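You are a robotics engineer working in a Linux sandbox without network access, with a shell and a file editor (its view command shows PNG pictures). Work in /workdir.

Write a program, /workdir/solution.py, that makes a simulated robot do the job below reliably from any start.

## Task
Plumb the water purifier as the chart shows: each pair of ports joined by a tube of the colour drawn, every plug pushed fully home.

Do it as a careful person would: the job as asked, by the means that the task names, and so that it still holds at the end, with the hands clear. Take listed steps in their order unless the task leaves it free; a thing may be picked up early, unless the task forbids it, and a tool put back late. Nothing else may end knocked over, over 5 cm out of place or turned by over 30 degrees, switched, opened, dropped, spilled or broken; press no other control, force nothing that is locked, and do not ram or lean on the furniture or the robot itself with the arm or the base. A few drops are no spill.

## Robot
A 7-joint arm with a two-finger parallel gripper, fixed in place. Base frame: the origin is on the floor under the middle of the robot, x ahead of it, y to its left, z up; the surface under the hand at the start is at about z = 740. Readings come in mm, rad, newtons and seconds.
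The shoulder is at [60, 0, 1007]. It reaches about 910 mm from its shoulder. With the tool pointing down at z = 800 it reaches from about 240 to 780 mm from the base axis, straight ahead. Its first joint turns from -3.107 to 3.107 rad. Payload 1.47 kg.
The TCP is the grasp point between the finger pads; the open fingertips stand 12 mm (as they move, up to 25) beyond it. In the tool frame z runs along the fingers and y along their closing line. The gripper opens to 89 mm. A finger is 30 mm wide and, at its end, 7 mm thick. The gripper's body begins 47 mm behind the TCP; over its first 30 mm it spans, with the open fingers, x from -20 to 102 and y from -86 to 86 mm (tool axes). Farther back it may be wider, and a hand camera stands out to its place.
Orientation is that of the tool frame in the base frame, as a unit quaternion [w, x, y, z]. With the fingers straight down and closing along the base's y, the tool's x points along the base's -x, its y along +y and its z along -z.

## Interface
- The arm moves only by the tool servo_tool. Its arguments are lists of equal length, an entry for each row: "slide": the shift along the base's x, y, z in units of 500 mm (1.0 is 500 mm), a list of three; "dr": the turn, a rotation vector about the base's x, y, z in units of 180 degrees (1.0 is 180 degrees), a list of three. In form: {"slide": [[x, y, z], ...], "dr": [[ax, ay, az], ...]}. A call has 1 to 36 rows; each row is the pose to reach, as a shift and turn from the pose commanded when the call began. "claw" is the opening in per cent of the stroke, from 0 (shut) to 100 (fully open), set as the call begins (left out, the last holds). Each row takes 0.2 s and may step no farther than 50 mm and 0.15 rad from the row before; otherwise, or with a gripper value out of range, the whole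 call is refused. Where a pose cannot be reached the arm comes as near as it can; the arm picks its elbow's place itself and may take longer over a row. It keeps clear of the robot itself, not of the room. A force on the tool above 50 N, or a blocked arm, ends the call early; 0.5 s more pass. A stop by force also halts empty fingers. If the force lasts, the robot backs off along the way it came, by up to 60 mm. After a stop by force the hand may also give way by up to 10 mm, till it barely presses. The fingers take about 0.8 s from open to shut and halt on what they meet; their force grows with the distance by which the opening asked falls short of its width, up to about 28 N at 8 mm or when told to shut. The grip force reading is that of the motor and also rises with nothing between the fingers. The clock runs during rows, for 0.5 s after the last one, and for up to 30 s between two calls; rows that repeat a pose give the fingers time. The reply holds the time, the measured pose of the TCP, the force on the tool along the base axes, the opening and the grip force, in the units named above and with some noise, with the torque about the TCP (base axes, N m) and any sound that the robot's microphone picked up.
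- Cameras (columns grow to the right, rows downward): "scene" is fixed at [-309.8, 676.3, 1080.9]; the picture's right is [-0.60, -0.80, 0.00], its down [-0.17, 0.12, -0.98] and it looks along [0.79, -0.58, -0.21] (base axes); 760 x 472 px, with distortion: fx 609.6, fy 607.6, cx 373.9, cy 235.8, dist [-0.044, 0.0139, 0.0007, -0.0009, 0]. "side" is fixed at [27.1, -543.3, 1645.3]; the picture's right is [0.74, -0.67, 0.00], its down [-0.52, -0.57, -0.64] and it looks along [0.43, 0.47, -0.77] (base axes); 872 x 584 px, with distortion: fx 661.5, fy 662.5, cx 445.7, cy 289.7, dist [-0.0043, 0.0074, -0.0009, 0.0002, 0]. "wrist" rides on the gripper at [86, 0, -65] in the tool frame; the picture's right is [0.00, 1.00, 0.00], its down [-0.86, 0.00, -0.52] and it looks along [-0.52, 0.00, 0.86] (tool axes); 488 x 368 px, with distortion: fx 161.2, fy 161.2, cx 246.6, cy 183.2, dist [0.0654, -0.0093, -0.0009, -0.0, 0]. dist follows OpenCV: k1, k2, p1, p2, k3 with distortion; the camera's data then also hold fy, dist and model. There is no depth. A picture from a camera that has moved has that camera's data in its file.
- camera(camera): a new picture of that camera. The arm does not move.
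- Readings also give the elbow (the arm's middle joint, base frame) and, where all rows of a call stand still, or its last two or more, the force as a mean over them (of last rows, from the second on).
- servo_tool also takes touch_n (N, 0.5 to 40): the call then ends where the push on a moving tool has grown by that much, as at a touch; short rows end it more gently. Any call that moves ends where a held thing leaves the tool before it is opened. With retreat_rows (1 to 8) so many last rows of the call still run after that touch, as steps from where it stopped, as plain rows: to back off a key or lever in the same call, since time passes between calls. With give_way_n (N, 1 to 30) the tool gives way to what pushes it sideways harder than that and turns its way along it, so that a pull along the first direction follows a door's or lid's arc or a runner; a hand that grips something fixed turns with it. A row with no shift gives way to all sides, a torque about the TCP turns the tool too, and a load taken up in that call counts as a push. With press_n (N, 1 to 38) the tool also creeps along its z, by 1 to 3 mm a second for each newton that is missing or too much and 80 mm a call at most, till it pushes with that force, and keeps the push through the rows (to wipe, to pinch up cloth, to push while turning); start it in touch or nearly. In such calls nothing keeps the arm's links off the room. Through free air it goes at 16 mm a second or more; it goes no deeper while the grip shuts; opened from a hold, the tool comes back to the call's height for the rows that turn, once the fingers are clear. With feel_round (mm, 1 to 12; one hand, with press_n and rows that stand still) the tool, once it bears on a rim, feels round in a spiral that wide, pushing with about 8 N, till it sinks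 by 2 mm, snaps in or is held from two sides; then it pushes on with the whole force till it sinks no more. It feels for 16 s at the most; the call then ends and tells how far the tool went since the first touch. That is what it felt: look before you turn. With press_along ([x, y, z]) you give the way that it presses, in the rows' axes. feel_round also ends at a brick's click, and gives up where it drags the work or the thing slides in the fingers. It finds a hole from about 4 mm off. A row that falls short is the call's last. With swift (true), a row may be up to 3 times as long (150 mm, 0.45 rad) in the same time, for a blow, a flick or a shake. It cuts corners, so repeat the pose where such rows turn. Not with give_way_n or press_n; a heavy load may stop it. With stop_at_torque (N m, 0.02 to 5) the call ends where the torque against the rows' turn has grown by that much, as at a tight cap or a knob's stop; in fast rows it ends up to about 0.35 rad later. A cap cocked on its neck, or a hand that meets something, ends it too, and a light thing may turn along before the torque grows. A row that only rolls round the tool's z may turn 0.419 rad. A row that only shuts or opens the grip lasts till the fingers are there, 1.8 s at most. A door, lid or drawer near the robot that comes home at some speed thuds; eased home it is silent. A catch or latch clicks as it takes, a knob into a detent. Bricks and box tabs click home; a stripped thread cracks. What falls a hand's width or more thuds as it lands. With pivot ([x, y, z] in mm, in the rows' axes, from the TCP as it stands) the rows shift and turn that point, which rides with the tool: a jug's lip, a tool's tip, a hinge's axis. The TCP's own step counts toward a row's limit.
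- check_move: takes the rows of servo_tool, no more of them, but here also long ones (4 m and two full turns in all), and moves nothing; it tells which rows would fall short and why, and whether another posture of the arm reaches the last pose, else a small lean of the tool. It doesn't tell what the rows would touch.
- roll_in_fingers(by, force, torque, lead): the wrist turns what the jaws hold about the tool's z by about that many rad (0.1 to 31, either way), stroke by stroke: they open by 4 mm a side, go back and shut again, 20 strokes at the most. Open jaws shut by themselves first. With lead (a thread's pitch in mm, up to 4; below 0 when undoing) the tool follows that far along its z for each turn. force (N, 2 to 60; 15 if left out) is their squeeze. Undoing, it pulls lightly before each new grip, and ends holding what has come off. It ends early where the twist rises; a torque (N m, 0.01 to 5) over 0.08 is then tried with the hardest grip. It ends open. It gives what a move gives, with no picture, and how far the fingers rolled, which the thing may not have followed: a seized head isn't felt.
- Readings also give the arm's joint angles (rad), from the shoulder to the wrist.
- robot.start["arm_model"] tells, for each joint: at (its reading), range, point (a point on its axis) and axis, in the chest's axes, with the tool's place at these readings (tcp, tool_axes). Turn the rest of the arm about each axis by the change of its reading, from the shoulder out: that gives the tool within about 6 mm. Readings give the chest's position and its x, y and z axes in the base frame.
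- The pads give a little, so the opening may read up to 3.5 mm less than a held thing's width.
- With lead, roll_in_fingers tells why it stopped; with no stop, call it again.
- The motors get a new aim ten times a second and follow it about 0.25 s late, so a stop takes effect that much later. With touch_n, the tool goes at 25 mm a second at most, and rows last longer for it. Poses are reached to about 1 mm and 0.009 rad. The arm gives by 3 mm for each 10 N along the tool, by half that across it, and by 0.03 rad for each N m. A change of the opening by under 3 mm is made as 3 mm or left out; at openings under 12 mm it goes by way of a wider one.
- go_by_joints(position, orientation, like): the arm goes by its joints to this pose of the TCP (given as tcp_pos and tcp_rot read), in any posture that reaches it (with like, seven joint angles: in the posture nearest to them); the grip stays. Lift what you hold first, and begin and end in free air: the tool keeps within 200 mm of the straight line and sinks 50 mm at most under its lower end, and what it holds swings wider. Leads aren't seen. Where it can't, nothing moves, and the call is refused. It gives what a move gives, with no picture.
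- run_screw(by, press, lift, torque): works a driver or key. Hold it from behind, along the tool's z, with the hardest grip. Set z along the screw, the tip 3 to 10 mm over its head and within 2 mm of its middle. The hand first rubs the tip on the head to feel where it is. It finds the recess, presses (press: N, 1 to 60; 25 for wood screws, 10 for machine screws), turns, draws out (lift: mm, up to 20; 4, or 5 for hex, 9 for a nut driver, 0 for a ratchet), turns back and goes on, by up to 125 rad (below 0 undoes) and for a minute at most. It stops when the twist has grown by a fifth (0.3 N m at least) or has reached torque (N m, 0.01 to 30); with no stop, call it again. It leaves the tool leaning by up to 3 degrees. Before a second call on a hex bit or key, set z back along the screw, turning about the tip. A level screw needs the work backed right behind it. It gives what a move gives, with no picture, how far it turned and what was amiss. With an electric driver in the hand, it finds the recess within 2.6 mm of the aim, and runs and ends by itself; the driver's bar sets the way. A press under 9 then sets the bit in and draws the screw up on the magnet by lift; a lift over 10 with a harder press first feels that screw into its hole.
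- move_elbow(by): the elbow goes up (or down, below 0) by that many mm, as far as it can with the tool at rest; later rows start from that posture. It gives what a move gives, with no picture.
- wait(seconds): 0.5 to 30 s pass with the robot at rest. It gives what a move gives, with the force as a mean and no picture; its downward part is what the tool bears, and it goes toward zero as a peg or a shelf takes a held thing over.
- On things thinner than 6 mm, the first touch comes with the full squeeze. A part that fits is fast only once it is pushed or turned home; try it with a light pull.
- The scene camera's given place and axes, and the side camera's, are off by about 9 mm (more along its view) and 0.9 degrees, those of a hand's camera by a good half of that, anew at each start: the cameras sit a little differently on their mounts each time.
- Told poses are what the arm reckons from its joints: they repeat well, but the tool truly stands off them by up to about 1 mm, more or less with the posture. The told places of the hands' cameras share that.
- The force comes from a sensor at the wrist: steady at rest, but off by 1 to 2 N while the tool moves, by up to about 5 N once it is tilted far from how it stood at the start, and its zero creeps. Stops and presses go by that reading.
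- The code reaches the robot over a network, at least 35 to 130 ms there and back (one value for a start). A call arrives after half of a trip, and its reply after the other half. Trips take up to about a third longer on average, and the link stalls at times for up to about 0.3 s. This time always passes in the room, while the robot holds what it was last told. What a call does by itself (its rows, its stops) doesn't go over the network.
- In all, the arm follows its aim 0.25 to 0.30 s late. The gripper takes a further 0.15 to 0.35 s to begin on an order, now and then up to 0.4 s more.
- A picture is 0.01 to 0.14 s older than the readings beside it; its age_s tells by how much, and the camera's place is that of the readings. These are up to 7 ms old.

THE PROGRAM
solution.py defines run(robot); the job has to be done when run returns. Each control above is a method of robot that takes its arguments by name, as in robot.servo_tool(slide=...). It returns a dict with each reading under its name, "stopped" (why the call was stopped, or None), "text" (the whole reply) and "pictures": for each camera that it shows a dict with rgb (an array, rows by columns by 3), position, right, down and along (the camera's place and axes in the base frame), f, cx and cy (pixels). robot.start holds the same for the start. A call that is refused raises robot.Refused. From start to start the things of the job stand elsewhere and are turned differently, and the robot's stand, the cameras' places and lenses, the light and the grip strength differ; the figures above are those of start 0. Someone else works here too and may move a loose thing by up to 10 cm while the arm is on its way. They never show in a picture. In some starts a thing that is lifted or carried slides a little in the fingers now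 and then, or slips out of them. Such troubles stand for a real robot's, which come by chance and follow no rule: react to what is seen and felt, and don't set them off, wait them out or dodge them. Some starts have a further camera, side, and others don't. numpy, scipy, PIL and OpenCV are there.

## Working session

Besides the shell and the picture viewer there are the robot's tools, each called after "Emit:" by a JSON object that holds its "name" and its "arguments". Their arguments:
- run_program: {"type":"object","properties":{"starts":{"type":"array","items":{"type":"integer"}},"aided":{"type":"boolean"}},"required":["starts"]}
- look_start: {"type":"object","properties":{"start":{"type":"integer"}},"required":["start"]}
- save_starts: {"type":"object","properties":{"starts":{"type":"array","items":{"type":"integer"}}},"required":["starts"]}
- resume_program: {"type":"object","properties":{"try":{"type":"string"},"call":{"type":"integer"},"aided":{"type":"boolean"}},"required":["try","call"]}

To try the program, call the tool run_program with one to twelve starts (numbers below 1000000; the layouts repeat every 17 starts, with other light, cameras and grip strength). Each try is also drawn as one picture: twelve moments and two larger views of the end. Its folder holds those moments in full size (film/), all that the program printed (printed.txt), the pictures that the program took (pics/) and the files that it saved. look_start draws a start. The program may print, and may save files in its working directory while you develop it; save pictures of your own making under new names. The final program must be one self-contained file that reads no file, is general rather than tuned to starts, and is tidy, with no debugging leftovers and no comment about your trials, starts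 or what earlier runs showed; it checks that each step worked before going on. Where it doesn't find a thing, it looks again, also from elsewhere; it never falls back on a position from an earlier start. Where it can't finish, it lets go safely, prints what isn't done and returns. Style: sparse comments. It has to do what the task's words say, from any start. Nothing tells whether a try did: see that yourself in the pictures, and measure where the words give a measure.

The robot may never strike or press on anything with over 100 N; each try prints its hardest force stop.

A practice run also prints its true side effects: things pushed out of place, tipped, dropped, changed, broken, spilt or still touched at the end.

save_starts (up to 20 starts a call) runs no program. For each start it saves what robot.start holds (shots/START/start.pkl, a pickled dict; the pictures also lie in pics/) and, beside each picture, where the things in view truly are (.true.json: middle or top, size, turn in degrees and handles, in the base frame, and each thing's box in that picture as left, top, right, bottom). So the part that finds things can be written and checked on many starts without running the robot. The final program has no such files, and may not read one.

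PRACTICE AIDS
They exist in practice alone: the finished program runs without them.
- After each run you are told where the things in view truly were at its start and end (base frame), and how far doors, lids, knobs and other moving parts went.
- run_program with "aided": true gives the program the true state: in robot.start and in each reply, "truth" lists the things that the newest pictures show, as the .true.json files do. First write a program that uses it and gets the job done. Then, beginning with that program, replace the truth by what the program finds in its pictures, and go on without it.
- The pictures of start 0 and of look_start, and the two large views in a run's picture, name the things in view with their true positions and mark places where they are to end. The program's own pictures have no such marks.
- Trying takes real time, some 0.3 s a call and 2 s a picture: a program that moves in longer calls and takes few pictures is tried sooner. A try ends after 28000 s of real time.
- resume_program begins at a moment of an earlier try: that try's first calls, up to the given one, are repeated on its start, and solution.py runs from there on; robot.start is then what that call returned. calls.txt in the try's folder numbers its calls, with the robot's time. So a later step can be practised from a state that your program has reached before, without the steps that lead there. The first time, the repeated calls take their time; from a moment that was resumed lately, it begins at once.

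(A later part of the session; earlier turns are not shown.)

```bash
cd /workdir; cat src/e_job.py
```

```text
# The chart: colour, the port that takes the first plug, the port that takes the second.
LINKS = (("black", "DRAIN", "RESTRICTOR OUT"), ("black", "WASTE", "RESTRICTOR IN"),
         ("white", "SEDIMENT OUT", "CARBON IN"), ("blue", "MEMBRANE OUT", "TASTE IN"),
         ("red", "SEDIMENT IN", "SUPPLY"), ("white", "CARBON OUT", "PUMP IN"),
         ("white", "MEMBRANE IN", "PUMP OUT"), ("blue", "TASTE OUT", "FAUCET"))
# The first port of each pair is hard to reach once the tube from the second stands.
BETTER_AFTER = {"SEDIMENT OUT": "DRAIN", "MEMBRANE OUT": "WASTE"}

# A plug is held by the fingers' corner, slanting across them, so that it can be both
# lifted off the table and pushed straight down.
SLANT = 50 * DEG
UPRIGHT = SLANT - 90 * DEG
HELD_STEM = np.array([np.cos(SLANT), 0, np.sin(SLANT)])
HELD_DEPTH = np.array([np.sin(SLANT), 0, -np.cos(SLANT)])
CORNER, FINGERTIP, PUSHER = np.array([-15.0, 0, 25]), np.array([0.0, 0, 25]), np.array([-3.0, 0, 25])
TABLE_GRIP = CORNER + 3 * HELD_STEM + 6 * HELD_DEPTH
AIR_GRIP = CORNER + 2 * HELD_STEM + 9 * HELD_DEPTH
TO_TIP = SLEEVE / 2 + STEM
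PUSH_TILT = -20 * DEG
DOWN = [0, 0, -1]


def claw_for(opening):
    return float(min(100, opening / 0.888))


class Job:
    def __init__(self, robot):
        self.robot, self.arm, self.posture = robot, Arm(robot), Posture(robot.start)
        self.ports, views = survey(self.arm)
        self.room, self.palette = Room(self.ports), Palette(views, self.ports)
        for view in views:
            view.maps = self.palette.maps(view, 0.3)
            self.room.take_in(view)
        self.height = self.room.centre[2] + 165
        self.todo, self.begun = list(LINKS), {}
        self.plugged, self.home = {}, set()
        self.misses = []

    # Moving about

    def look(self, blur=0.3):
        view = self.arm.look()
        view.maps = self.palette.maps(view, blur)
        return view

    def joints(self):
        return np.array(self.arm.reply["joint angles"], float)

    def slack(self, poses):
        return self.posture.along(self.joints(), poses, self.room)

    def in_reach(self, poses):
        stride = -(-len(poses) // 36)
        return "would fall short" not in self.robot.check_move(**self.arm.rows(poses[::-stride][::-1])[1])["text"]

    def go(self, poses, **options):
        stopped = self.arm.follow(poses, **options)
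        if stopped or np.linalg.norm(self.arm.tcp - poses[-1][:3]) > 6:
            raise Setback(f"a move ended early: {stopped}")

    def ways_to(self, start, goal, **spacing):
        """Paths that pass over everything on the table, the shortest first."""
        hand = hand_points(89)
        for height, pulled_in in itertools.product((self.height, self.height + 70), (0, 1)):
            corners = [self.posture.tucked(np.r_[pose[:2], max(pose[2], height), pose[3:]]) for pose in (start, goal)]
            if pulled_in:
                middle = (corners[0] + corners[1]) / 2
                corners.insert(1, np.r_[middle[:2] * 480 / span(middle), middle[2:4], 0])
            aloft = self.posture.through(corners, **spacing)
            if self.room.gap(corners[:1] + aloft, hand, self.room.chart) > 5:
                yield ([start] + self.posture.through([start, corners[0]], **spacing) + aloft
                       + self.posture.through([corners[-1], goal], **spacing))

    def travel(self, goal, **options):
        for second_try in (False, True):
            for way in self.ways_to(self.arm.pose, goal, step=70, turn=0.22):
                if self.slack(way) > 0:
                    return self.go(way[1:] + way[-1:], swift=True, **options)
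            self.rise()
            self.straighten(always=True)
        raise Setback("no way to a pose")

    def rise(self):
        if self.arm.pose[2] < self.height - 2:
            self.arm.move(np.r_[self.arm.pose[:2], self.height, self.arm.pose[3:]])

    def straighten(self, always=False):
        """Brings the elbow back on top, since it wanders as the hand turns."""
        joints = self.posture.upright(self.arm.pose)
        if joints is not None and np.abs(joints - self.joints()).max() > (0.1 if always else 0.55):
            self.arm.repose(joints)

    def side_of(self, point):
        return np.sign((point - self.room.centre) @ self.room.left)

    # Choosing a tube

    def side_view(self, side, attempt):
        ahead, out, above = ((20, 345, 255), (20, 440, 255), (-50, 290, 255), (120, 330, 275))[attempt % 4]
        spot = self.room.centre + ahead * self.room.ahead + side * out * self.room.left
        for nearer in (0, 50, 100, 150):
            pose = pose_with(CAMERA, spot - nearer * level(bearing(spot)) + UP * above,
                             bearing(self.room.left * side), 14 * DEG)
            joints = self.posture.upright(pose)
            if joints is not None and self.posture.slack(joints) > 0.4:
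                break
        return spot, pose

    def view_side(self, side, attempt):
        spot, pose = self.side_view(side, attempt)
        self.travel(pose, claw=100)
        self.straighten()
        view = self.look()
        self.room.take_in(view)
        colours = {COLOURS.index(link[0]) for link in self.todo}
        return lying_tubes(view, Grid(np.r_[spot[:2], self.room.table + 7], 330, 260, 1.5), colours)

    def grips(self, centre, stem, clutter):
        """Ways to take a lying plug for plugging in, as (cost, pose, opening), the best first."""
        options = []
        for askew, opening in ((0, 30), (0, 21), (10, 27), (-10, 27), (20, 31), (-20, 31)):
            pose = pose_with(TABLE_GRIP, centre, bearing(stem) + askew * DEG, SLANT)
            fixed = self.room.gap([pose, self.hover(pose)], hand_points(opening))
            loose = min(self.room.gap([pose], hand_points(w), clutter) for w in (14, opening))
            if fixed > 4 and loose > 0.5:
                cost = 0.4 * abs(askew) + (opening < 25) + max(0, 12 - fixed) + 3 * max(0, 4 - loose)
                cost += 0.5 * max(0, 10 - self.room.gap([pose], hand_points(opening), self.room.arches))
                options.append((cost, pose, opening))
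        return sorted(options, key=lambda option: option[0])

    def hover(self, pose):
        return self.posture.tucked(shifted(pose, 50 * UP - 55 * np.sin(pose[4]) * level(pose[3])), 625)

    def crowding(self, port, heading, grip):
        """What it costs to work at a port with this heading, for the finished tubes in the way."""
        poses = [pose_with(grip, port + UP * 17, heading, UPRIGHT), pose_with(PUSHER, port + UP * 28, heading, PUSH_TILT)]
        if self.room.gap(poses, hand_points(25), self.room.chart) < 10:
            return 1000
        hand = hand_points(20)
        gaps = [self.room.gap(poses, hand[k::8], self.room.arches) for k in range(8)]
        return np.mean([3 * max(0, 12 - gap) for gap in gaps])

    def first_headings(self, link):
        """Headings for the first plug; the tube then droops away from the hand, best over the table."""
        port = self.ports[link[1]]
        inward = bearing(self.room.left * -self.side_of(port))
        options = [(self.crowding(port, inward + turn * DEG, TABLE_GRIP) + cost, inward + turn * DEG)
                   for turn, cost in ((0, 0), (15, 3), (-15, 3), (180, 10), (165, 13), (195, 13))]
        return sorted(options)[:2]

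    def carry_path(self, grip, port, heading):
        """From a lying plug to above its port: up, stem down beside the purifier, then round and over."""
        side = self.side_of(grip[:3])
        beside = self.room.centre + side * 290 * self.room.left - 30 * self.room.ahead
        lifted = self.posture.tucked(shifted(grip, 55 * UP + 10 * level(grip[3])), 625)
        above = pose_with(TABLE_GRIP, np.r_[port[:2], self.height - 10], heading, UPRIGHT)
        upright = pose_with(TABLE_GRIP, np.r_[(beside[:2] + grip[:2]) / 2, self.height - 10], grip[3], UPRIGHT)
        upright[3] = grip[3] + np.clip(above[3] - grip[3], -70 * DEG, 70 * DEG)
        near = shifted(above, (port[2] + TO_TIP + 14 - self.height + 10) * UP)
        corners = [grip, lifted, self.posture.tucked(upright), self.posture.tucked(above), near]
        return [self.posture.through(pair) for pair in zip(corners, corners[1:])]

    def plan_fetch(self, tube, link, clutter):
        options = []
        for centre, stem, clarity in zip(tube.plugs, tube.stems, tube.clarity):
            doubt = 25 * sum(span(centre - miss) < 12 for miss in self.misses) + 20 * max(0, 1 - clarity)
            if clarity > 0.6:
                options += [(cost + doubt + extra, centre, stem, pose, opening, heading)
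                            for cost, pose, opening in self.grips(centre, stem, clutter)
                            for extra, heading in self.first_headings(link)]
        plans = []
        for cost, centre, stem, pose, opening, heading in sorted(options, key=lambda option: option[0]):
            if plans and cost > min(plan[0] for plan in plans):
                break
            legs = self.carry_path(pose, self.ports[link[1]], heading)
            if cost > 60 or self.room.gap(sum(legs[:3], []), hand_points(14)) < 4:
                continue
            for way in self.ways_to(self.arm.pose, self.hover(pose), step=70, turn=0.22):
                path = way + between(way[-1], pose) + sum(legs, [])
                slack = self.slack(path)
                if slack > 0:
                    plans.append((cost + 40 * max(0, 0.25 - slack), centre, stem, pose, opening, heading))
                    break
        return min(plans, key=lambda plan: plan[0], default=None)

    def choose(self, tubes):
        """The tube to take next, its link and the plan for it; no plan if it has to be laid out first."""
        choices = []
        for tube in tubes:
            links = [link for link in self.todo if link[0] == COLOURS[tube.colour]]
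            if links:
                far = [self.side_of(self.ports[link[1]]) != self.side_of(tube.plugs.mean(0)) for link in links]
                link = links[int(np.argmin(far))]
                cost = 100 * tube.covered + 60 * min(far) + 2 * self.todo.index(link) + 30 * (tube.clarity.min() < 0.45)
                cost += 20 * (BETTER_AFTER.get(link[1]) in [other[1] for other in self.todo])
                choices.append((cost, tube, link))
        best = None
        for cost, tube, link in sorted(choices, key=lambda choice: choice[0]):
            if best is None or cost < best[0]:
                plan = self.plan_fetch(tube, link, self.room.clutter([t for t in tubes if t is not tube]))
                cost += plan[0] if plan else 65 + 25 * sum(span(tube.plugs - miss).min() < 12 for miss in self.misses)
                if best is None or cost < best[0]:
                    best = (cost, tube, link, plan)
        return best[1:] if best else None

    # Taking a lying tube

    def close_on(self, pose, opening, least, most, above=22):
        self.go(self.arm.route(shifted(pose, above * UP)), claw=claw_for(opening))
        if self.arm.follow(self.arm.route(pose, step=6), touch_n=5) and self.arm.tcp[2] > pose[2] + 2.5:
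            raise Setback("the fingers met something on the way down")
        self.arm.rest(1, claw=0)
        if not least < self.arm.width < most:
            raise Setback(f"the fingers closed to {self.arm.width:.0f} mm")

    def find_again(self, colour, centre, stem):
        found, way, clarity = lying_plug(self.look(0.9), colour, centre, stem)
        if clarity < 0.55 or span(found - centre) > 7:
            raise Setback("the plug is no longer where it lay")
        return found, way

    def lay_out(self, tube, others):
        """Moves a tube with upright fingers to where one of its plugs can be taken."""
        clutter = self.room.clutter(others)
        holds = []
        for end, back, opening in itertools.product((0, 1), (15, 60, 80, 110, 145), (30, 22)):
            line = tube.line[::-1] if end else tube.line
            k = round(back / 2)
            spot, way = np.r_[line[k, :2], self.room.table + 1.2], unit(line[k - 4] - line[k + 4])
            for flip in (0, np.pi):
                pose = pose_with(FINGERTIP, spot, bearing(way) + flip, 0)
                fixed = self.room.gap([pose], hand_points(opening))
                loose = min(self.room.gap([pose], hand_points(w), clutter) for w in (6, 14, opening))
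                if fixed > 3 and loose > 0.5 and self.posture.upright(pose) is not None:
                    cost = 0.1 * back + max(0, 12 - fixed) + 3 * max(0, 4 - loose) + (opening < 25)
                    cost += 25 * sum(span(spot - miss) < 12 for miss in self.misses) + 10 * (tube.clarity[end] < 0.6)
                    holds.append((cost, pose, opening, way, back, end))
        for _, pose, opening, way, back, end in sorted(holds, key=lambda hold: hold[0])[:12]:
            path = self.plan_lay_down(pose, way, back, clutter)
            if path:
                break
        else:
            self.misses.append(tube.plugs[0])
            raise Setback("a tube cannot be reached")
        self.misses.append(pose[:3])
        self.travel(self.hover(pose), claw=claw_for(opening + 20))
        view = self.look(0.9)
        side = np.cross(UP, way)
        stretch = point_of(pose, FINGERTIP) + UP * 4 + np.arange(-20, 21, 5)[:, None] * way
        shifts = np.arange(-6, 6.1, 0.5)
        match = tube_match(view, tube.colour, stretch + shifts[:, None, None] * side).mean(1)
        if match.max() < 0.2:
            raise Setback("the tube is no longer where it lay")
        self.close_on(shifted(pose, side * shifts[np.argmax(match - 0.005 * shifts ** 2)]), opening, 3, 17)
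        self.go(path)
        self.arm.rest(1, claw=claw_for(30))
        self.rise()

    def plan_lay_down(self, hold, way, back, clutter):
        """A path that takes a tube, held `back` from its tip, to a free place that suits the arm."""
        room = self.room
        spots = room.grid.points[::20, ::20][room.margin[::20, ::20] > 45] + 7 * UP
        spots = spots[(span(spots - hold[:3]) < 380) & (span(spots) > 330)]
        turns = np.arange(-180, 180, 20) * DEG
        stems = level(bearing(way) + turns)
        lines = spots[:, None, None] - np.arange(-28, 265, 15)[:, None] * stems[None, :, None]
        margin = room.margin[room.cells(lines)]
        apart = clutter[0][0][room.cells(lines)] if clutter else np.full(margin.shape, 99.0)
        cost = (0.04 * span(spots - hold[:3])[:, None] + 6 * np.abs(turns) + 0.05 * np.abs(span(spots) - 520)[:, None]
                + 0.2 * np.maximum(0, 90 - margin[..., :12].min(-1)) + 25 * (apart.min(-1) < 10))
        cost[(margin.min(-1) < 30) | (apart[..., :5].min(-1) < 35) | (span(lines).min(-1) < 280)] = np.inf
        for i, j in np.array(np.unravel_index(np.argsort(cost, axis=None), cost.shape)).T[:250]:
            if cost[i, j] == np.inf:
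                break
            grips = self.grips(spots[i], stems[j], clutter)
            joints = self.posture.upright(grips[0][1]) if grips and grips[0][0] < 1 else None
            if joints is None or self.posture.slack(joints) < 0.35:
                continue
            down = pose_with(FINGERTIP, spots[i] - (back - 15) * stems[j] - 5 * UP, 0, 0)
            down[3] = hold[3] + turns[j]
            lift, slide = (175, 60) if back < 100 else (110, 0)
            corners = [hold, shifted(hold, 40 * UP), shifted(hold, lift * UP),
                       shifted(down, lift * UP - slide * stems[j]), shifted(down, 25 * UP), down]
            path = sum((between(a, b, step=30) for a, b in zip(corners, corners[1:])), [])
            if abs(down[3] - bearing(down)) > 165 * DEG or room.gap(path, hand_points(22)) < 3:
                continue
            for approach in self.ways_to(self.arm.pose, hold, step=70, turn=0.22):
                if self.slack(approach + path) > 0:
                    return path
        return None

    # Plugging in

    def sight(self, port, grip):
        """The held plug's tip in the tool's frame and the port's hole, as one picture shows them."""
        if not 11 < self.arm.width < 16.5:
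            raise Setback("the plug left the fingers")
        view = self.arm.look()
        hole, clarity = hole_beside(view, port, view.tool[:, 1])
        return held_plug(view, grip, HELD_STEM) + TO_TIP * HELD_STEM, hole if clarity > 0.15 else port

    def seat(self, name, grip):
        """Feels for the port's mouth with the held plug and presses it in until it holds against a tug."""
        arm, heading, snaps = self.arm, self.arm.pose[3], self.arm.snaps
        tip, hole = self.sight(self.ports[name], grip)
        for ahead in (0, 3, -3, 6, -6, 9, -9):
            aim = pose_with(tip, hole + ahead * level(heading), heading, UPRIGHT)
            aim[3] = heading
            self.go(arm.route(shifted(aim, 4 * UP)))
            free = arm.force
            arm.follow(arm.route(shifted(aim, -6 * UP), step=2), touch_n=4)
            if hole[2] - (arm.tcp + arm.axes @ tip)[2] > 2:
                arm.rest(8, press_n=20, press_along=DOWN, give_way_n=2)
                arm.rest(4, press_n=1.5, press_along=DOWN, give_way_n=2)
                arm.follow([shifted(arm.pose, 2.5 * UP)] * 2)
                if arm.snaps > snaps or (arm.force - free)[2] < -1.5:
                    self.plugged[name] = heading
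                    self.home |= {name} if arm.snaps > snaps else set()
                    return
                self.go(arm.route(shifted(aim, 12 * UP)))
                tip, hole = self.sight(self.ports[name], grip)
            else:
                self.go(arm.route(shifted(arm.pose, 4 * UP)))
        raise Setback("the plug did not go in")

    def push_home(self, name):
        """Closes round the tube and pushes on the plug's shoulder until the plug snaps home."""
        arm, port, snaps = self.arm, self.ports[name], self.arm.snaps
        start = pose_with(PUSHER, port + (SLEEVE + 9) * UP, self.arm.pose[3], PUSH_TILT)
        start[3] = arm.pose[3]
        for attempt in range(3):
            arm.rest(1, claw=claw_for(26))
            arm.sync()
            arm.move(shifted(arm.pose, 3 * UP), shifted(start, 2 * attempt * UP))
            arm.rest(1, claw=0)
            if arm.width < 2.5:
                del self.plugged[name]
                raise Setback("the plug is not in its port")
            if arm.width > 9:
                continue
            for force, rows in ((22, 7), (31, 4), (38, 6)):
                if arm.snaps == snaps:
                    arm.rest(rows, press_n=force, press_along=DOWN, give_way_n=1)
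            for _ in range(5):
                if arm.snaps == snaps and 25 < arm.force[2] < 47:
                    arm.follow([shifted(arm.pose, np.r_[0.1 * arm.force[:2], -1.3])] * 2)
            arm.rest(5, press_n=3, press_along=DOWN, give_way_n=1)
            if arm.snaps > snaps:
                self.home.add(name)
                return

    def finish_plug(self, name):
        arm = self.arm
        if name not in self.home:
            self.push_home(name)
        arm.rest(1, claw=claw_for(30))
        arm.sync()
        arm.move(shifted(arm.pose, 22 * UP + 32 * level(arm.pose[3])))

    def first_plug(self, tube, link, plan):
        _, centre, stem, pose, opening, heading = plan
        self.misses.append(centre)
        self.travel(self.hover(pose), claw=claw_for(opening))
        found, way = self.find_again(tube.colour, centre, stem)
        grip = pose_with(TABLE_GRIP, found, pose[3] + wrap(bearing(way) - bearing(stem)), SLANT)
        grip[3] = pose[3] + wrap(grip[3] - pose[3])
        path = sum(self.carry_path(grip, self.ports[link[1]], heading), [])
        if not self.in_reach([grip] + path):
            raise Setback("the arm cannot follow the way to the port")
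        self.close_on(grip, opening, 11, 16.5)
        try:
            self.go(path)
            self.seat(link[1], TABLE_GRIP)
        except Setback:
            self.back_along([shifted(grip, 6 * UP)] + path)
            raise
        self.misses.pop()
        self.finish_plug(link[1])

    def back_along(self, path):
        """Takes a plug that is still in the fingers back to where it came from."""
        if self.arm.width > 2.5:
            nearest = np.argmin(np.linalg.norm((np.array(path) - self.arm.pose) * [1, 1, 1, 200, 200], axis=1))
            self.arm.move(*path[nearest::-1])

    # The second plug

    def find_free_end(self, colour, name):
        port, outward = self.ports[name], self.plugged[name] + np.pi
        for turn, beyond in ((0, 100), (180, 100), (90, 60), (-90, 60)):
            heading = outward + turn * DEG
            pose = self.posture.tucked(pose_with(CAMERA, port + beyond * level(heading) + 310 * UP, heading, 16 * DEG))
            if self.posture.upright(pose) is not None:
                self.travel(pose, claw=100)
                self.straighten(always=True)
                centre, stem, value = standing_tube(self.look(), colour, port)
                if value > 1.3:
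                    return centre, stem
        raise Setback("the tube's free end was not found")

    def arch_path(self, grip, first, second, heading):
        """Swings the held plug round the first port and over, stem down, to above the second."""
        start = point_of(grip, AIR_GRIP)
        swing = wrap(bearing(second - first) - bearing(start - first))
        count = int(max(12, np.hypot(heading - grip[3], UPRIGHT - grip[4]) / 0.11, abs(swing) / 0.1))
        path = []
        for u in np.arange(1, count + 1) / count:
            radius = span(start - first) + (span(second - first) - span(start - first)) * u
            at = first + radius * level(bearing(start - first) + swing * u)
            at[2] = start[2] + (second[2] + 100 - start[2]) * u + 45 * np.sin(np.pi * u)
            angles = grip[3:] + (np.array([heading, UPRIGHT]) - grip[3:]) * u
            path.append(np.r_[at - axes_of(*angles) @ AIR_GRIP, angles])
        return path + between(path[-1], shifted(path[-1], (TO_TIP + 14 - 100) * UP), step=20)

    def plan_arch(self, grip, first, second, lead):
        """The path to the second port that twists the tube least and keeps clear of the others."""
        untwisted = grip[3] + 2 * wrap(bearing(second - first) - bearing(point_of(grip, AIR_GRIP) - first))
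        options = []
        for heading in bearing(second) + np.arange(-165, 166, 15) * DEG:
            over_own = max(0, np.cos(heading - bearing(first - second)) - 0.1)
            options.append((8 * (heading - untwisted) ** 2 + 60 * over_own + self.crowding(second, heading, AIR_GRIP), heading))
        for cost, heading in sorted(options)[:8]:
            path = self.arch_path(grip, first, second, heading)
            if cost < 500 and self.room.gap(path, hand_points(14)) > 4 and self.slack(lead + path) > 0:
                return path
        raise Setback("no way to bend the tube to its second port")

    def second_plug(self, link):
        arm, colour = self.arm, COLOURS.index(link[0])
        first, second = self.ports[link[1]], self.ports[link[2]]
        centre, stem = self.find_free_end(colour, link[1])
        views = []
        for ahead, above, tilt in ((-80, 195, 48), (25, 172, 28)):
            pose = pose_with(CAMERA, centre + ahead * level(bearing(stem)) + above * UP, bearing(stem), tilt * DEG)
            if views:
                pose[3] = arm.pose[3] + wrap(pose[3] - arm.pose[3])
                self.go(arm.route(pose))
            else:
                self.travel(pose)
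                self.straighten()
            views.append(self.look(0.8))
            centre, stem, clarity = hanging_plug(views, colour, first, centre, stem)
            if clarity < 0.6:
                raise Setback("the free plug was not seen clearly")
        grip = pose_with(AIR_GRIP, centre, bearing(stem), SLANT + np.arcsin(stem[2]))
        grip[3] = arm.pose[3] + wrap(grip[3] - arm.pose[3])
        lead = arm.route(shifted(grip, 25 * axes_of(*grip[3:]) @ HELD_DEPTH), grip, step=25)
        if self.room.gap([grip], hand_points(60)) < 4:
            raise Setback("the free plug hangs too near to something")
        path = self.plan_arch(grip, first, second, lead)
        self.go(lead, claw=claw_for(60))
        arm.rest(1, claw=0)
        if not 11 < arm.width < 16.5:
            raise Setback(f"the fingers closed to {arm.width:.0f} mm")
        try:
            self.go(path)
            self.seat(link[2], AIR_GRIP)
        except Setback:
            self.back_along([grip] + path)
            raise
        self.finish_plug(link[2])

    # The whole job

    def recover(self, setback):
        print("retrying:", setback)
        self.arm.sync()
        self.arm.rest(1, claw=claw_for(max(32, self.arm.width)))
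        self.arm.move(shifted(self.arm.pose, 25 * axes_of(*self.arm.pose[3:]) @ HELD_DEPTH))
        self.rise()

    def plumb(self, tube, link, plan):
        self.first_plug(tube, link, plan)
        self.todo.remove(link)
        for _ in range(4):
            try:
                self.second_plug(link)
                self.room.add_arch(self.ports[link[1]], self.ports[link[2]])
                return
            except Setback as setback:
                self.recover(setback)

    def work(self):
        fruitless = 0
        while self.todo and fruitless < 10:
            sides = [self.side_of(self.ports[link[1]]) for link in self.todo]
            side = sides[0] if fruitless < 5 else -sides[0]
            try:
                tubes = self.view_side(side, fruitless // 2)
                choice = self.choose(tubes)
                fruitless += 1
                if choice and choice[2]:
                    self.plumb(*choice)
                    fruitless = 0
                elif choice:
                    self.lay_out(choice[0], [tube for tube in tubes if tube is not choice[0]])
            except Setback as setback:
                fruitless += 1
                self.recover(setback)
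        self.rise()
        for link in self.todo:
            print("not done:", *link)


def run(robot):
    Job(robot).work()
```

```bash
cd /workdir; cat src/b_ports.py src/c_tubes.py
```

```text
PORT_ROWS = (("SUPPLY", "PUMP IN", "PUMP OUT", "FAUCET"),
             ("SEDIMENT IN", "CARBON OUT", "MEMBRANE IN", "TASTE OUT"),
             ("SEDIMENT OUT", "CARBON IN", "MEMBRANE OUT", "TASTE IN"),
             ("DRAIN", "RESTRICTOR OUT", "WASTE", "RESTRICTOR IN"))
POST_HEIGHT = 67.0
TABLE_ABOUT = 740.0


def find_holes(view, centre, half_x, half_y, least=0.22):
    """Port holes at the height of `centre`: dark spots within an evenly light ring."""
    grid = Grid(centre, half_x, half_y, 0.8)
    shade = view.sample(view.rgb, grid.points).min(-1)
    seen = ndimage.minimum_filter(view.sample(view.clear, grid.points), 21) > 0.9
    offsets = np.moveaxis(np.indices((23, 23)) - 11, 0, -1) * grid.pitch
    radius, sector = span(offsets), ((bearing(offsets) + np.pi) / (np.pi / 4)).astype(int) % 8

    def mean_over(mask):
        return cv2.filter2D(shade, -1, (mask / mask.sum()).astype(np.float32))

    ring = np.array([mean_over((radius > 6) & (radius < 8.5) & (sector == k)) for k in range(8)])
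    score = (ring.min(0) - mean_over(radius < 3) - 0.5 * np.ptp(ring, axis=0)) / (ring.mean(0) + 20) * seen
    holes = []
    for i, j in np.argwhere((score == ndimage.maximum_filter(score, 25)) & (score > least)):
        patch = Grid(grid.at([i, j]), 8, 8, 0.4)
        tone = view.sample(view.rgb, patch.points).min(-1)
        spot = grid.at([i, j])
        for _ in range(3):
            weight = np.clip(0.85 * ring[:, i, j].mean() - tone, 0, None) * (span(patch.points - spot) < 6)
            spot = np.tensordot(weight, patch.points, 2) / max(weight.sum(), 1e-6)
        holes.append(np.r_[spot, score[i, j]])
    return np.array(holes).reshape(-1, 4)


def hole_beside(view, port, sideways):
    """Where a port's hole shows in a view from the side, and how clearly."""
    steps = np.arange(-4, 4.1, 0.25)
    spots = (port + steps[:, None, None] * sideways + steps[:, None] * UP).reshape(-1, 3)
    round_ = level(np.arange(12) * 30 * DEG)
    core, ring = (view.sample(view.rgb, spots[:, None] + radius * round_).min(-1) for radius in (2, 7.2))
    score = (ring.mean(1) - core.mean(1) - 0.5 * ring.std(1)) / (ring.mean(1) + 20)
    best = score > score.max() - 0.02
    return spots[best].mean(0), score.max()


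def board_holes(holes):
    """The 16 clearest holes that stand in a group, each taken once."""
    kept = np.zeros((0, 4))
    for hole in holes[np.argsort(-holes[:, 3])]:
        if not (span(kept - hole) < 28).any():
            kept = np.vstack([kept, hole])
    return kept[(span(kept[:, None] - kept[None]) < 110).sum(1) > 1][:16]


def name_ports(holes):
    """Names the 16 holes by their place on the board; None if they do not form its pattern."""
    if len(holes) != 16:
        return None
    xy = holes[:, :2] - holes[:, :2].mean(0)
    left = np.linalg.svd(xy)[2][0]
    left *= np.sign(left[1])
    order = np.argsort(-xy @ left)
    if (xy[order[7]] - xy[order[8]]) @ left < 150:
        return None
    ports = {}
    for k, names in enumerate(PORT_ROWS):
        row = order[4 * k:4 * k + 4]
        row = row[np.argsort(xy[row] @ [left[1], -left[0]])]
        gaps = span(np.diff(xy[row], axis=0))
        if gaps.min() < 40 or gaps.max() > 135:
            return None
        ports.update(zip(names, holes[row, :3]))
    return ports


def adjust(views, ports, mount):
    """Fits the camera's mount and the ports' places to the holes seen in all views."""
    names = list(ports)
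    places = np.array([ports[name] for name in names])
    for reach in (25, 4):
        seen = []
        for view in views:
            view.set_mount(mount)
            holes = find_holes(view, places.mean(0), *(np.ptp(places, axis=0)[:2] / 2 + 50), least=0.3)
            if len(holes):
                apart = span(holes[:, None, :3] - places[None])
                near = apart.min(0) < reach
                seen.append((view, np.flatnonzero(near), view.project(holes[apart.argmin(0)[near], :3])))

        def places_of(x):
            return np.c_[x[7:].reshape(-1, 2), np.full(len(names), x[6])]

        def misses(x):
            parts = [x[:6] / [25, 25, 35, 0.05, 0.05, 0.05]]
            for view, which, pixels in seen:
                view.set_mount(x[:6])
                parts.append((view.project(places_of(x)[which]) - pixels).ravel())
            return np.concatenate(parts)

        scale = np.r_[1, 1, 1, 0.005, 0.005, 0.005, np.ones(1 + 2 * len(names))]
        fit = least_squares(misses, np.r_[mount, places[0, 2], places[:, :2].ravel()],
                            loss="soft_l1", f_scale=0.3, x_scale=scale)
        mount, places = fit.x[:6], places_of(fit.x)
    for view in views:
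        view.set_mount(mount)
    sightings = np.bincount(np.concatenate([which for _, which, _ in seen]), minlength=len(names))
    if sightings.min() < 2 or np.median(np.abs(fit.fun)) > 0.6:
        raise Setback("the ports were not seen clearly")
    return dict(zip(names, places)), mount


def survey(arm):
    """Finds the ports and calibrates the wrist camera on them."""
    spots = [np.array([x, y, TABLE_ABOUT + POST_HEIGHT]) for x, y in ((490, 30), (490, 220), (490, -180), (600, 30))]
    holes, views = np.zeros((0, 4)), []
    for attempt in range(8):
        spot = spots[attempt % 4]
        if len(holes) > 5:
            spot = holes[:, :3].mean(0) + 45 * level(2.4 * attempt)
        arm.hurry(pose_with(CAMERA, spot + UP * 310, 0.0, 24 * DEG), claw=0)
        views.append(arm.look())
        holes = board_holes(np.vstack([holes, find_holes(views[-1], spot, 330, 480, least=0.28)]))
        ports = name_ports(holes)
        if ports:
            break
    else:
        raise Setback("the purifier's ports were not found")
    for side, names in ((1, PORT_ROWS[0] + PORT_ROWS[1]), (-1, PORT_ROWS[2] + PORT_ROWS[3])):
        middle = np.mean([ports[name] for name in names], 0)
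        for beside, above, heading, tilt in ((-70, 185, 80, 38), (0, 200, 0, 10), (-50, 125, -80, -20), (150, 225, -90, 12)):
            arm.hurry(pose_with(CAMERA, middle + [0, side * beside, above], side * heading * DEG, tilt * DEG))
            views.append(arm.look())
    ports, arm.mount = adjust(views, ports, arm.mount)
    return ports, views


COLOURS = ("red", "white", "blue", "black")
STEM, SLEEVE, TUBE = 15.0, 26.0, 208.0
SLEEVE_RADIUS, TUBE_RADIUS = 7.0, 3.2


def ramp(value, low, high):
    return np.clip((value - low) / (high - low), 0, 1)


class Palette:
    """Tells the tubes' colours from the table's, whatever the exposure and the light."""

    def __init__(self, views, ports):
        places = np.array(list(ports.values()))
        rings = (places[:, None] + 7.2 * level(np.arange(12) * 30 * DEG)).reshape(-1, 3)
        around = Grid(places.mean(0) - UP * POST_HEIGHT, 110, 360, 10).points
        around = around[np.abs(around[..., 1] - places[:, 1].mean()) > 250]
        whites, tables = [], []
        for view in views:
            ring, table = (view.sample(view.rgb, p)[view.sample(view.clear, p) > 0.9] for p in (rings, around))
            if len(ring) > 40 and len(table) > 100:
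                white = np.median(ring, 0)
                whites.append(white / white[1])
                tables.append(np.median(table, 0) / white)
        self.white, self.table = np.median(whites, 0), np.median(tables, 0)

    def maps(self, view, blur):
        """How much each pixel is like each tube colour, a plug's grey stem and the bare table."""
        def bareness(rgb):
            tint = np.log((rgb + 0.02) / (self.table + 0.02))
            return ramp(np.hypot(tint[..., 0] - tint[..., 1], tint[..., 2] - tint[..., 1]), 0.17, 0.07)

        rgb = cv2.GaussianBlur(view.rgb, (0, 0), 0.5) / (200 * self.white).astype(np.float32)
        bare = (bareness(rgb) > 0.3) & (view.clear > 0)
        if bare.sum() > 2000:
            rgb = rgb * (self.table / np.median(rgb[bare], 0))
        table = bareness(rgb) * view.clear
        light = rgb[..., 1] / self.table[1]
        weight = table * np.minimum(light, 1) ** 4
        light = (cv2.blur(weight * light, (27, 27)) + 0.01) / (cv2.blur(weight, (27, 27)) + 0.01)
        r, g, b = np.moveaxis(rgb / light[..., None], -1, 0)
        red_of_table, _, blue_of_table = self.table / self.table[1]
        red = ramp((r - red_of_table * g) / (r + 0.1), 0.1, 0.5)
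        blue = ramp((b - r) / (b + 0.1), 0.06, 0.5)
        grey = ramp((b + 0.01) / (g + 0.01), blue_of_table + 0.06, 0.97) * ramp(red + blue, 0.5, 0.1)
        white = grey * ramp(g, 0.4, 0.75)
        black = ramp(np.maximum(r, b), 0.68, 0.36) * (0.7 + 0.3 * grey) * ramp(red + blue, 0.8, 0.3)
        stem = grey * ramp(g, 0.25, 0.42)
        return [cv2.GaussianBlur((m * view.clear).astype(np.float32), (0, 0), blur)
                for m in (red, white, blue, black, stem, table)]


STEM_MAP, TABLE_MAP = 4, 5
# Stations along a plug, from the sleeve's middle toward the tip: place, offset, map, weight.
PLUG_PATTERN = np.array(
    [(u, v, 0, 1 / 25) for u in (-11, -6, 0, 6, 11) for v in (-5.5, -3, 0, 3, 5.5)]
    + [(u, v, 0, -0.5 / 10) for u in (-10, -5, 0, 5, 10) for v in (-9.5, 9.5)]
    + [(u, v, 0, -0.5 / 12) for u in (-19, -15.5, 15.5) for v in (-6.5, 6.5)] * 2
    + [(u, v, 0, 0.25 / 6) for u in (-17, -23, -29) for v in (-1.2, 1.2)]
    + [(u, v, 0, -0.25 / 6) for u in (-24, -29, -34) for v in (-6.5, 6.5)]
    + [(u, v, 1, 0.35 / 8) for u in (16, 19, 22, 25.5) for v in (-1.5, 1.5)]
    + [(u, v, 1, -0.2 / 6) for u in (18, 22, 26) for v in (-6, 6)]
    + [(u, v, 1, -0.15 / 4) for u in (31, 35) for v in (-1.5, 1.5)])


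def across(view, points, tangents):
    return unit(np.cross(tangents, points - view.place) + 1e-9)


def plug_match(view, colour, centres, stems):
    """How well plugs with these sleeve middles and stem directions match the view; 1.6 at best."""
    u, v, kind, weight = PLUG_PATTERN.T
    slant = np.abs((unit(centres - view.place) * stems).sum(-1, keepdims=True))
    rim = np.interp(u, (-13, 13, 28), (-1, 1, 0.45)) * np.sqrt(np.maximum(SLEEVE_RADIUS ** 2 - v * v, 0))
    along = u + rim * np.minimum(slant / np.sqrt(1.001 - slant ** 2), 1.5)
    points = (centres[..., None, :] + along[..., None] * stems[..., None, :]
              + v[:, None] * across(view, centres, stems)[..., None, :])
    values = view.sample(np.dstack([view.maps[colour], view.maps[STEM_MAP]]), points)
    return np.where(kind > 0, values[..., 1], values[..., 0]) @ weight


def tube_match(view, colour, points):
    """How much of a ridge of the colour the view shows at each point of these curves."""
    side = across(view, points, np.gradient(points, axis=-2))
    left, middle, right = (view.sample(view.maps[colour], points + v * side) for v in (-7, 0, 7))
    return middle - 0.3 * (left + right) - 0.4 * np.minimum(left, right)


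def best_of(score, guess, spread, rounds=7, count=160):
    """Cross-entropy search: narrows a cloud of guesses onto the best score."""
    random = np.random.default_rng(0)
    best, cloud = np.array(guess, float), guess + spread * random.normal(size=(count, len(guess)))
    for _ in range(rounds):
        cloud[0] = best
        values = score(cloud)
        elite = cloud[np.argsort(-values)[:count // 8]]
        best, top = elite[0], values.max()
        mix = random.normal(size=(count, len(elite))) / np.sqrt(len(elite))
        cloud = (best + elite.mean(0)) / 2 + 1.15 * mix @ (elite - elite.mean(0))
        cloud += 0.02 * spread * random.normal(size=cloud.shape)
    return best, top


def plug_candidates(view, grid, colour, least=0.6):
    """Places and headings at which a plug may lie on the grid's level."""
    maps = view.sample(np.dstack([view.maps[colour], view.maps[STEM_MAP]]), grid.points)
    reach = int(40 / grid.pitch) + 1
    u, v, kind, weight = PLUG_PATTERN.T
    cells = np.argwhere(cv2.blur(maps[..., 0], (5, 5)) > 0.4)
    padded = np.pad(maps, ((reach, reach), (reach, reach), (0, 0)))
    score, heading = np.zeros(grid.shape), np.zeros(grid.shape)
    for angle in np.arange(36) * 10 * DEG:
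        steps = (u[:, None] * level(angle) + v[:, None] * level(angle + np.pi / 2)) / grid.pitch
        i, j = (np.rint(steps[:, k]).astype(int) + cells[:, k:k + 1] + reach for k in (0, 1))
        value = padded[i, j, kind.astype(int)] @ weight
        better = value > score[tuple(cells.T)]
        score[tuple(cells[better].T)], heading[tuple(cells[better].T)] = value[better], angle
    peaks = np.argwhere((score == ndimage.maximum_filter(score, 7)) & (score > least))
    peaks = peaks[np.argsort(-score[tuple(peaks.T)])[:10]]
    return [(grid.at(cell), heading[tuple(cell)]) for cell in peaks]


def bent(centre, headings, pitches):
    """Tubes that leave a plug at `centre`; the angles give the way of each of 21 pieces and the far plug."""
    ways = level(headings) * np.cos(pitches)[..., None] + UP * np.sin(pitches)[..., None]
    lengths = np.r_[SLEEVE / 2, np.full(20, TUBE / 20), SLEEVE / 2]
    points = centre[..., None, :] + np.cumsum(ways * lengths[:, None], -2)
    return points[..., :-1, :], points[..., -1, :], ways


def bends(knots):
    """Spreads angles given at evenly spaced knots over the pieces of a tube."""
    at = np.r_[0, (np.arange(20) + 0.5) / 20, 1] * (knots.shape[-1] - 1)
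    return knots @ np.maximum(0, 1 - np.abs(at - np.arange(knots.shape[-1])[:, None]))


class Tube:
    def __init__(self, colour, curve, plugs, stems, clarity, score):
        self.colour, self.curve, self.plugs, self.stems = colour, curve, plugs, stems
        self.clarity, self.score, self.covered = clarity, score, 0.0
        knots = np.vstack([plugs[0] + 28 * stems[0], curve, plugs[1] + 28 * stems[1]])
        length = np.r_[0, np.cumsum(span(np.diff(knots, axis=0)))]
        self.line = np.stack([np.interp(np.linspace(0, length[-1], 146), length, k) for k in knots.T], -1)


def trace(view, colour, centre, heading):
    """Follows a lying tube from a plug to its other end."""
    def shape(x):
        headings = bends(heading + np.pi + np.cumsum(x[:, 2:], 1))
        near = centre + np.c_[x[:, :2], np.zeros(len(x))]
        curve, far, ways = bent(near, headings, 0 * headings)
        return curve - 2 * UP, np.stack([near, far], 1), np.stack([-ways[:, 0], ways[:, -1]], 1)

    def score(x):
        curve, plugs, stems = shape(x)
        stiffness = 0.05 * (np.diff(x[:, 3:]) ** 2).sum(1) + 0.03 * (x[:, 3:] ** 2).sum(1)
        return 2 * tube_match(view, colour, curve).mean(1) + plug_match(view, colour, plugs, stems).sum(1) / 2 - stiffness

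    x, value = best_of(score, np.zeros(7), np.array([1, 1, 0.12, 0.2, 0.2, 0.2, 0.2]), rounds=9, count=320)
    curve, plugs, stems = (part[0] for part in shape(x[None]))
    return Tube(colour, curve, plugs, stems, plug_match(view, colour, plugs, stems), value)


def lying_tubes(view, grid, colours):
    """The tubes that lie on the table, the clearest first."""
    found = [trace(view, colour, *place) for colour in colours for place in plug_candidates(view, grid, colour)]
    tubes = []
    for tube in sorted(found, key=lambda t: -t.score):
        own = view.sample(view.clear, tube.curve) > 0.9
        for other in tubes:
            own &= span(tube.curve[:, None] - other.line[None]).min(1) > 6
        shown = view.sample(view.clear, tube.plugs + 10 * tube.stems) > 0.9
        side = across(view, tube.curve, np.gradient(tube.curve, axis=0))
        on_table = np.max([view.sample(view.maps[TABLE_MAP], tube.curve + v * side) for v in (-14, 14)], 0)
        shares_plug = any(span(tube.plugs[:, None] - other.plugs[None]).min() < 9 for other in tubes)
        if (own.sum() >= 8 and not shares_plug and shown.any() and tube.clarity[shown].min() > 0.45
                and tube.clarity.max() > 0.8 and on_table[own].mean() > 0.5
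                and np.percentile(tube_match(view, tube.colour, tube.curve)[own], 25) > 0.2):
            tubes.append(tube)
    for tube, other in itertools.permutations(tubes, 2):
        apart = span(tube.line[:, None] - other.line[None]).min(1)
        if apart.min() < 3:
            mine, theirs = (view.sample(view.maps[t.colour], tube.line[apart < 3]).mean() for t in (tube, other))
            tube.covered += 0.4 if tube.colour == other.colour else float(theirs + 0.15 * (tube.colour != 3) > mine)
    return tubes


def lying_plug(view, colour, centre, stem):
    """Refines a lying plug's place from close by."""
    def shape(x):
        return centre + np.c_[x[:, :2], np.zeros(len(x))], level(bearing(stem) + x[:, 2])

    def score(x):
        centres, stems = shape(x)
        return plug_match(view, colour, centres, stems) - 0.001 * (x[:, :2] ** 2).sum(1) - x[:, 2] ** 2

    x, clarity = best_of(score, np.zeros(3), np.array([3, 3, 0.1]))
    return *(part[0] for part in shape(x[None])), clarity


def held_plug(view, centre, stem):
    """Where the sleeve's middle shows between the fingers; both arguments and the result are in the tool's frame."""
    def tones(along, beside):
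        points = centre + along[..., None] * stem + beside[..., None] * np.array([0, 1, 0])
        return np.log(view.sample(view.rgb, view.tcp + (points + 5 * np.cross([0, 1, 0], stem)) @ view.tool.T) + 12)

    middles, (along, beside) = np.arange(-3, 3.1, 0.2), np.mgrid[-10:12:2.0, 1:18:0.5]
    middle = min(middles, key=lambda y: np.abs(tones(along, y + beside) - tones(along, y - beside)).mean())
    along, shifts = np.arange(-36, 36.1, 0.5), np.arange(-18, 18.1, 0.5)
    slopes = ndimage.gaussian_filter1d(tones(along, middle + np.array([[-5.3], [-4.5], [4.5], [5.3]])), 1.2, 1, order=1)
    edges = np.interp(shifts + np.arange(-13, 14)[:, None], along, np.linalg.norm(slopes, axis=-1).mean(0))
    score = np.sqrt(edges[0] * edges[-1]) + 0.3 * (edges[0] + edges[-1]) - edges[3:-3].mean(0) - 1e-4 * shifts ** 2
    return centre + shifts[np.argmax(score)] * stem + [0, middle, 0]


def swung(points, about, angles):
    """Turns each row of points about the upright through `about`."""
    shape = (-1,) + (1,) * (points.ndim - 2)
    turn = np.exp(1j * angles).reshape(shape) * ((points - about)[..., 0] + 1j * (points - about)[..., 1])
    return np.stack([about[0] + turn.real, about[1] + turn.imag, points[..., 2]], -1)


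def standing_tube(view, colour, port):
    """The free plug of a tube that rises from a port and droops to an unknown side."""
    droop = 90 * DEG - 110 * DEG * (1 - np.linspace(1, 0, 6) ** 1.8)

    def shape(x):
        headings = x[:, :1] + bends(np.c_[np.zeros(len(x)), x[:, 1:3]])
        pitches = bends(droop[None]) + bends(np.c_[np.zeros(len(x)), x[:, 3:]])
        curve, far, ways = bent(np.tile(port + UP * SLEEVE / 2, (len(x), 1)), headings, pitches)
        return curve, far, ways[:, -1]

    def score(x):
        curve, far, stem = shape(x)
        prior = (x[:, 1:] ** 2) @ [0.5, 0.3, 1, 1, 0.5] + (x[:, 5] - x[:, 4]) ** 2
        return 2 * tube_match(view, colour, curve[:, 3:]).mean(1) + plug_match(view, colour, far, stem) - prior

    sides = np.arange(0, 360, 1.5) * DEG
    scan = np.max([score(np.c_[sides, np.tile([0, 0, sag, sag, sag], (len(sides), 1))])
                   for sag in (-0.15, 0, 0.15)], 0)
    peaks = np.flatnonzero(scan == ndimage.maximum_filter1d(scan, 15, mode="wrap"))
    spread = np.array([0.08, 0.15, 0.25, 0.12, 0.12, 0.15])
    x, value = max((best_of(score, np.r_[sides[k], np.zeros(5)], spread, rounds=10, count=320)
                    for k in peaks[np.argsort(-scan[peaks])[:4]]), key=lambda fit: fit[1])
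    curve, far, stem = (part[0] for part in shape(x[None]))
    return far, stem, value


def hanging_plug(views, colour, port, centre, stem):
    """Triangulates a free plug, which may swing round the port between views; gives it as last seen."""
    def shape(x):
        pitch = np.arcsin(stem[2]) + x[:, 4:5]
        stems = level(bearing(stem) + x[:, 3]) * np.cos(pitch) + UP * np.sin(pitch)
        return centre + x[:, :3] @ [level(bearing(stem)), level(bearing(stem) + np.pi / 2), UP], stems

    def score(x):
        centres, stems = shape(x)
        total = -(x[:, :5] ** 2) @ [1e-4, 2e-5, 1e-4, 0.5, 1]
        for k, view in enumerate(views):
            drift = x[:, 5 + k] if k < len(views) - 1 else np.zeros(len(x))
            at, way = swung(centres, port, drift), swung(stems, np.zeros(3), drift)
            neck = at[:, None] - np.arange(20, 50, 7)[:, None] * way[:, None]
            total += plug_match(view, colour, at, way) + 0.4 * tube_match(view, colour, neck).mean(1) - 2 * drift ** 2
        return total / len(views)

    spread = np.r_[7, 9, 7, 0.08, 0.08, np.full(len(views) - 1, 0.04)]
    x, _ = best_of(score, 0 * spread, spread, rounds=8, count=600)
    x, clarity = best_of(score, x, spread / 4, rounds=8, count=300)
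    return *(part[0] for part in shape(x[None])), clarity
```

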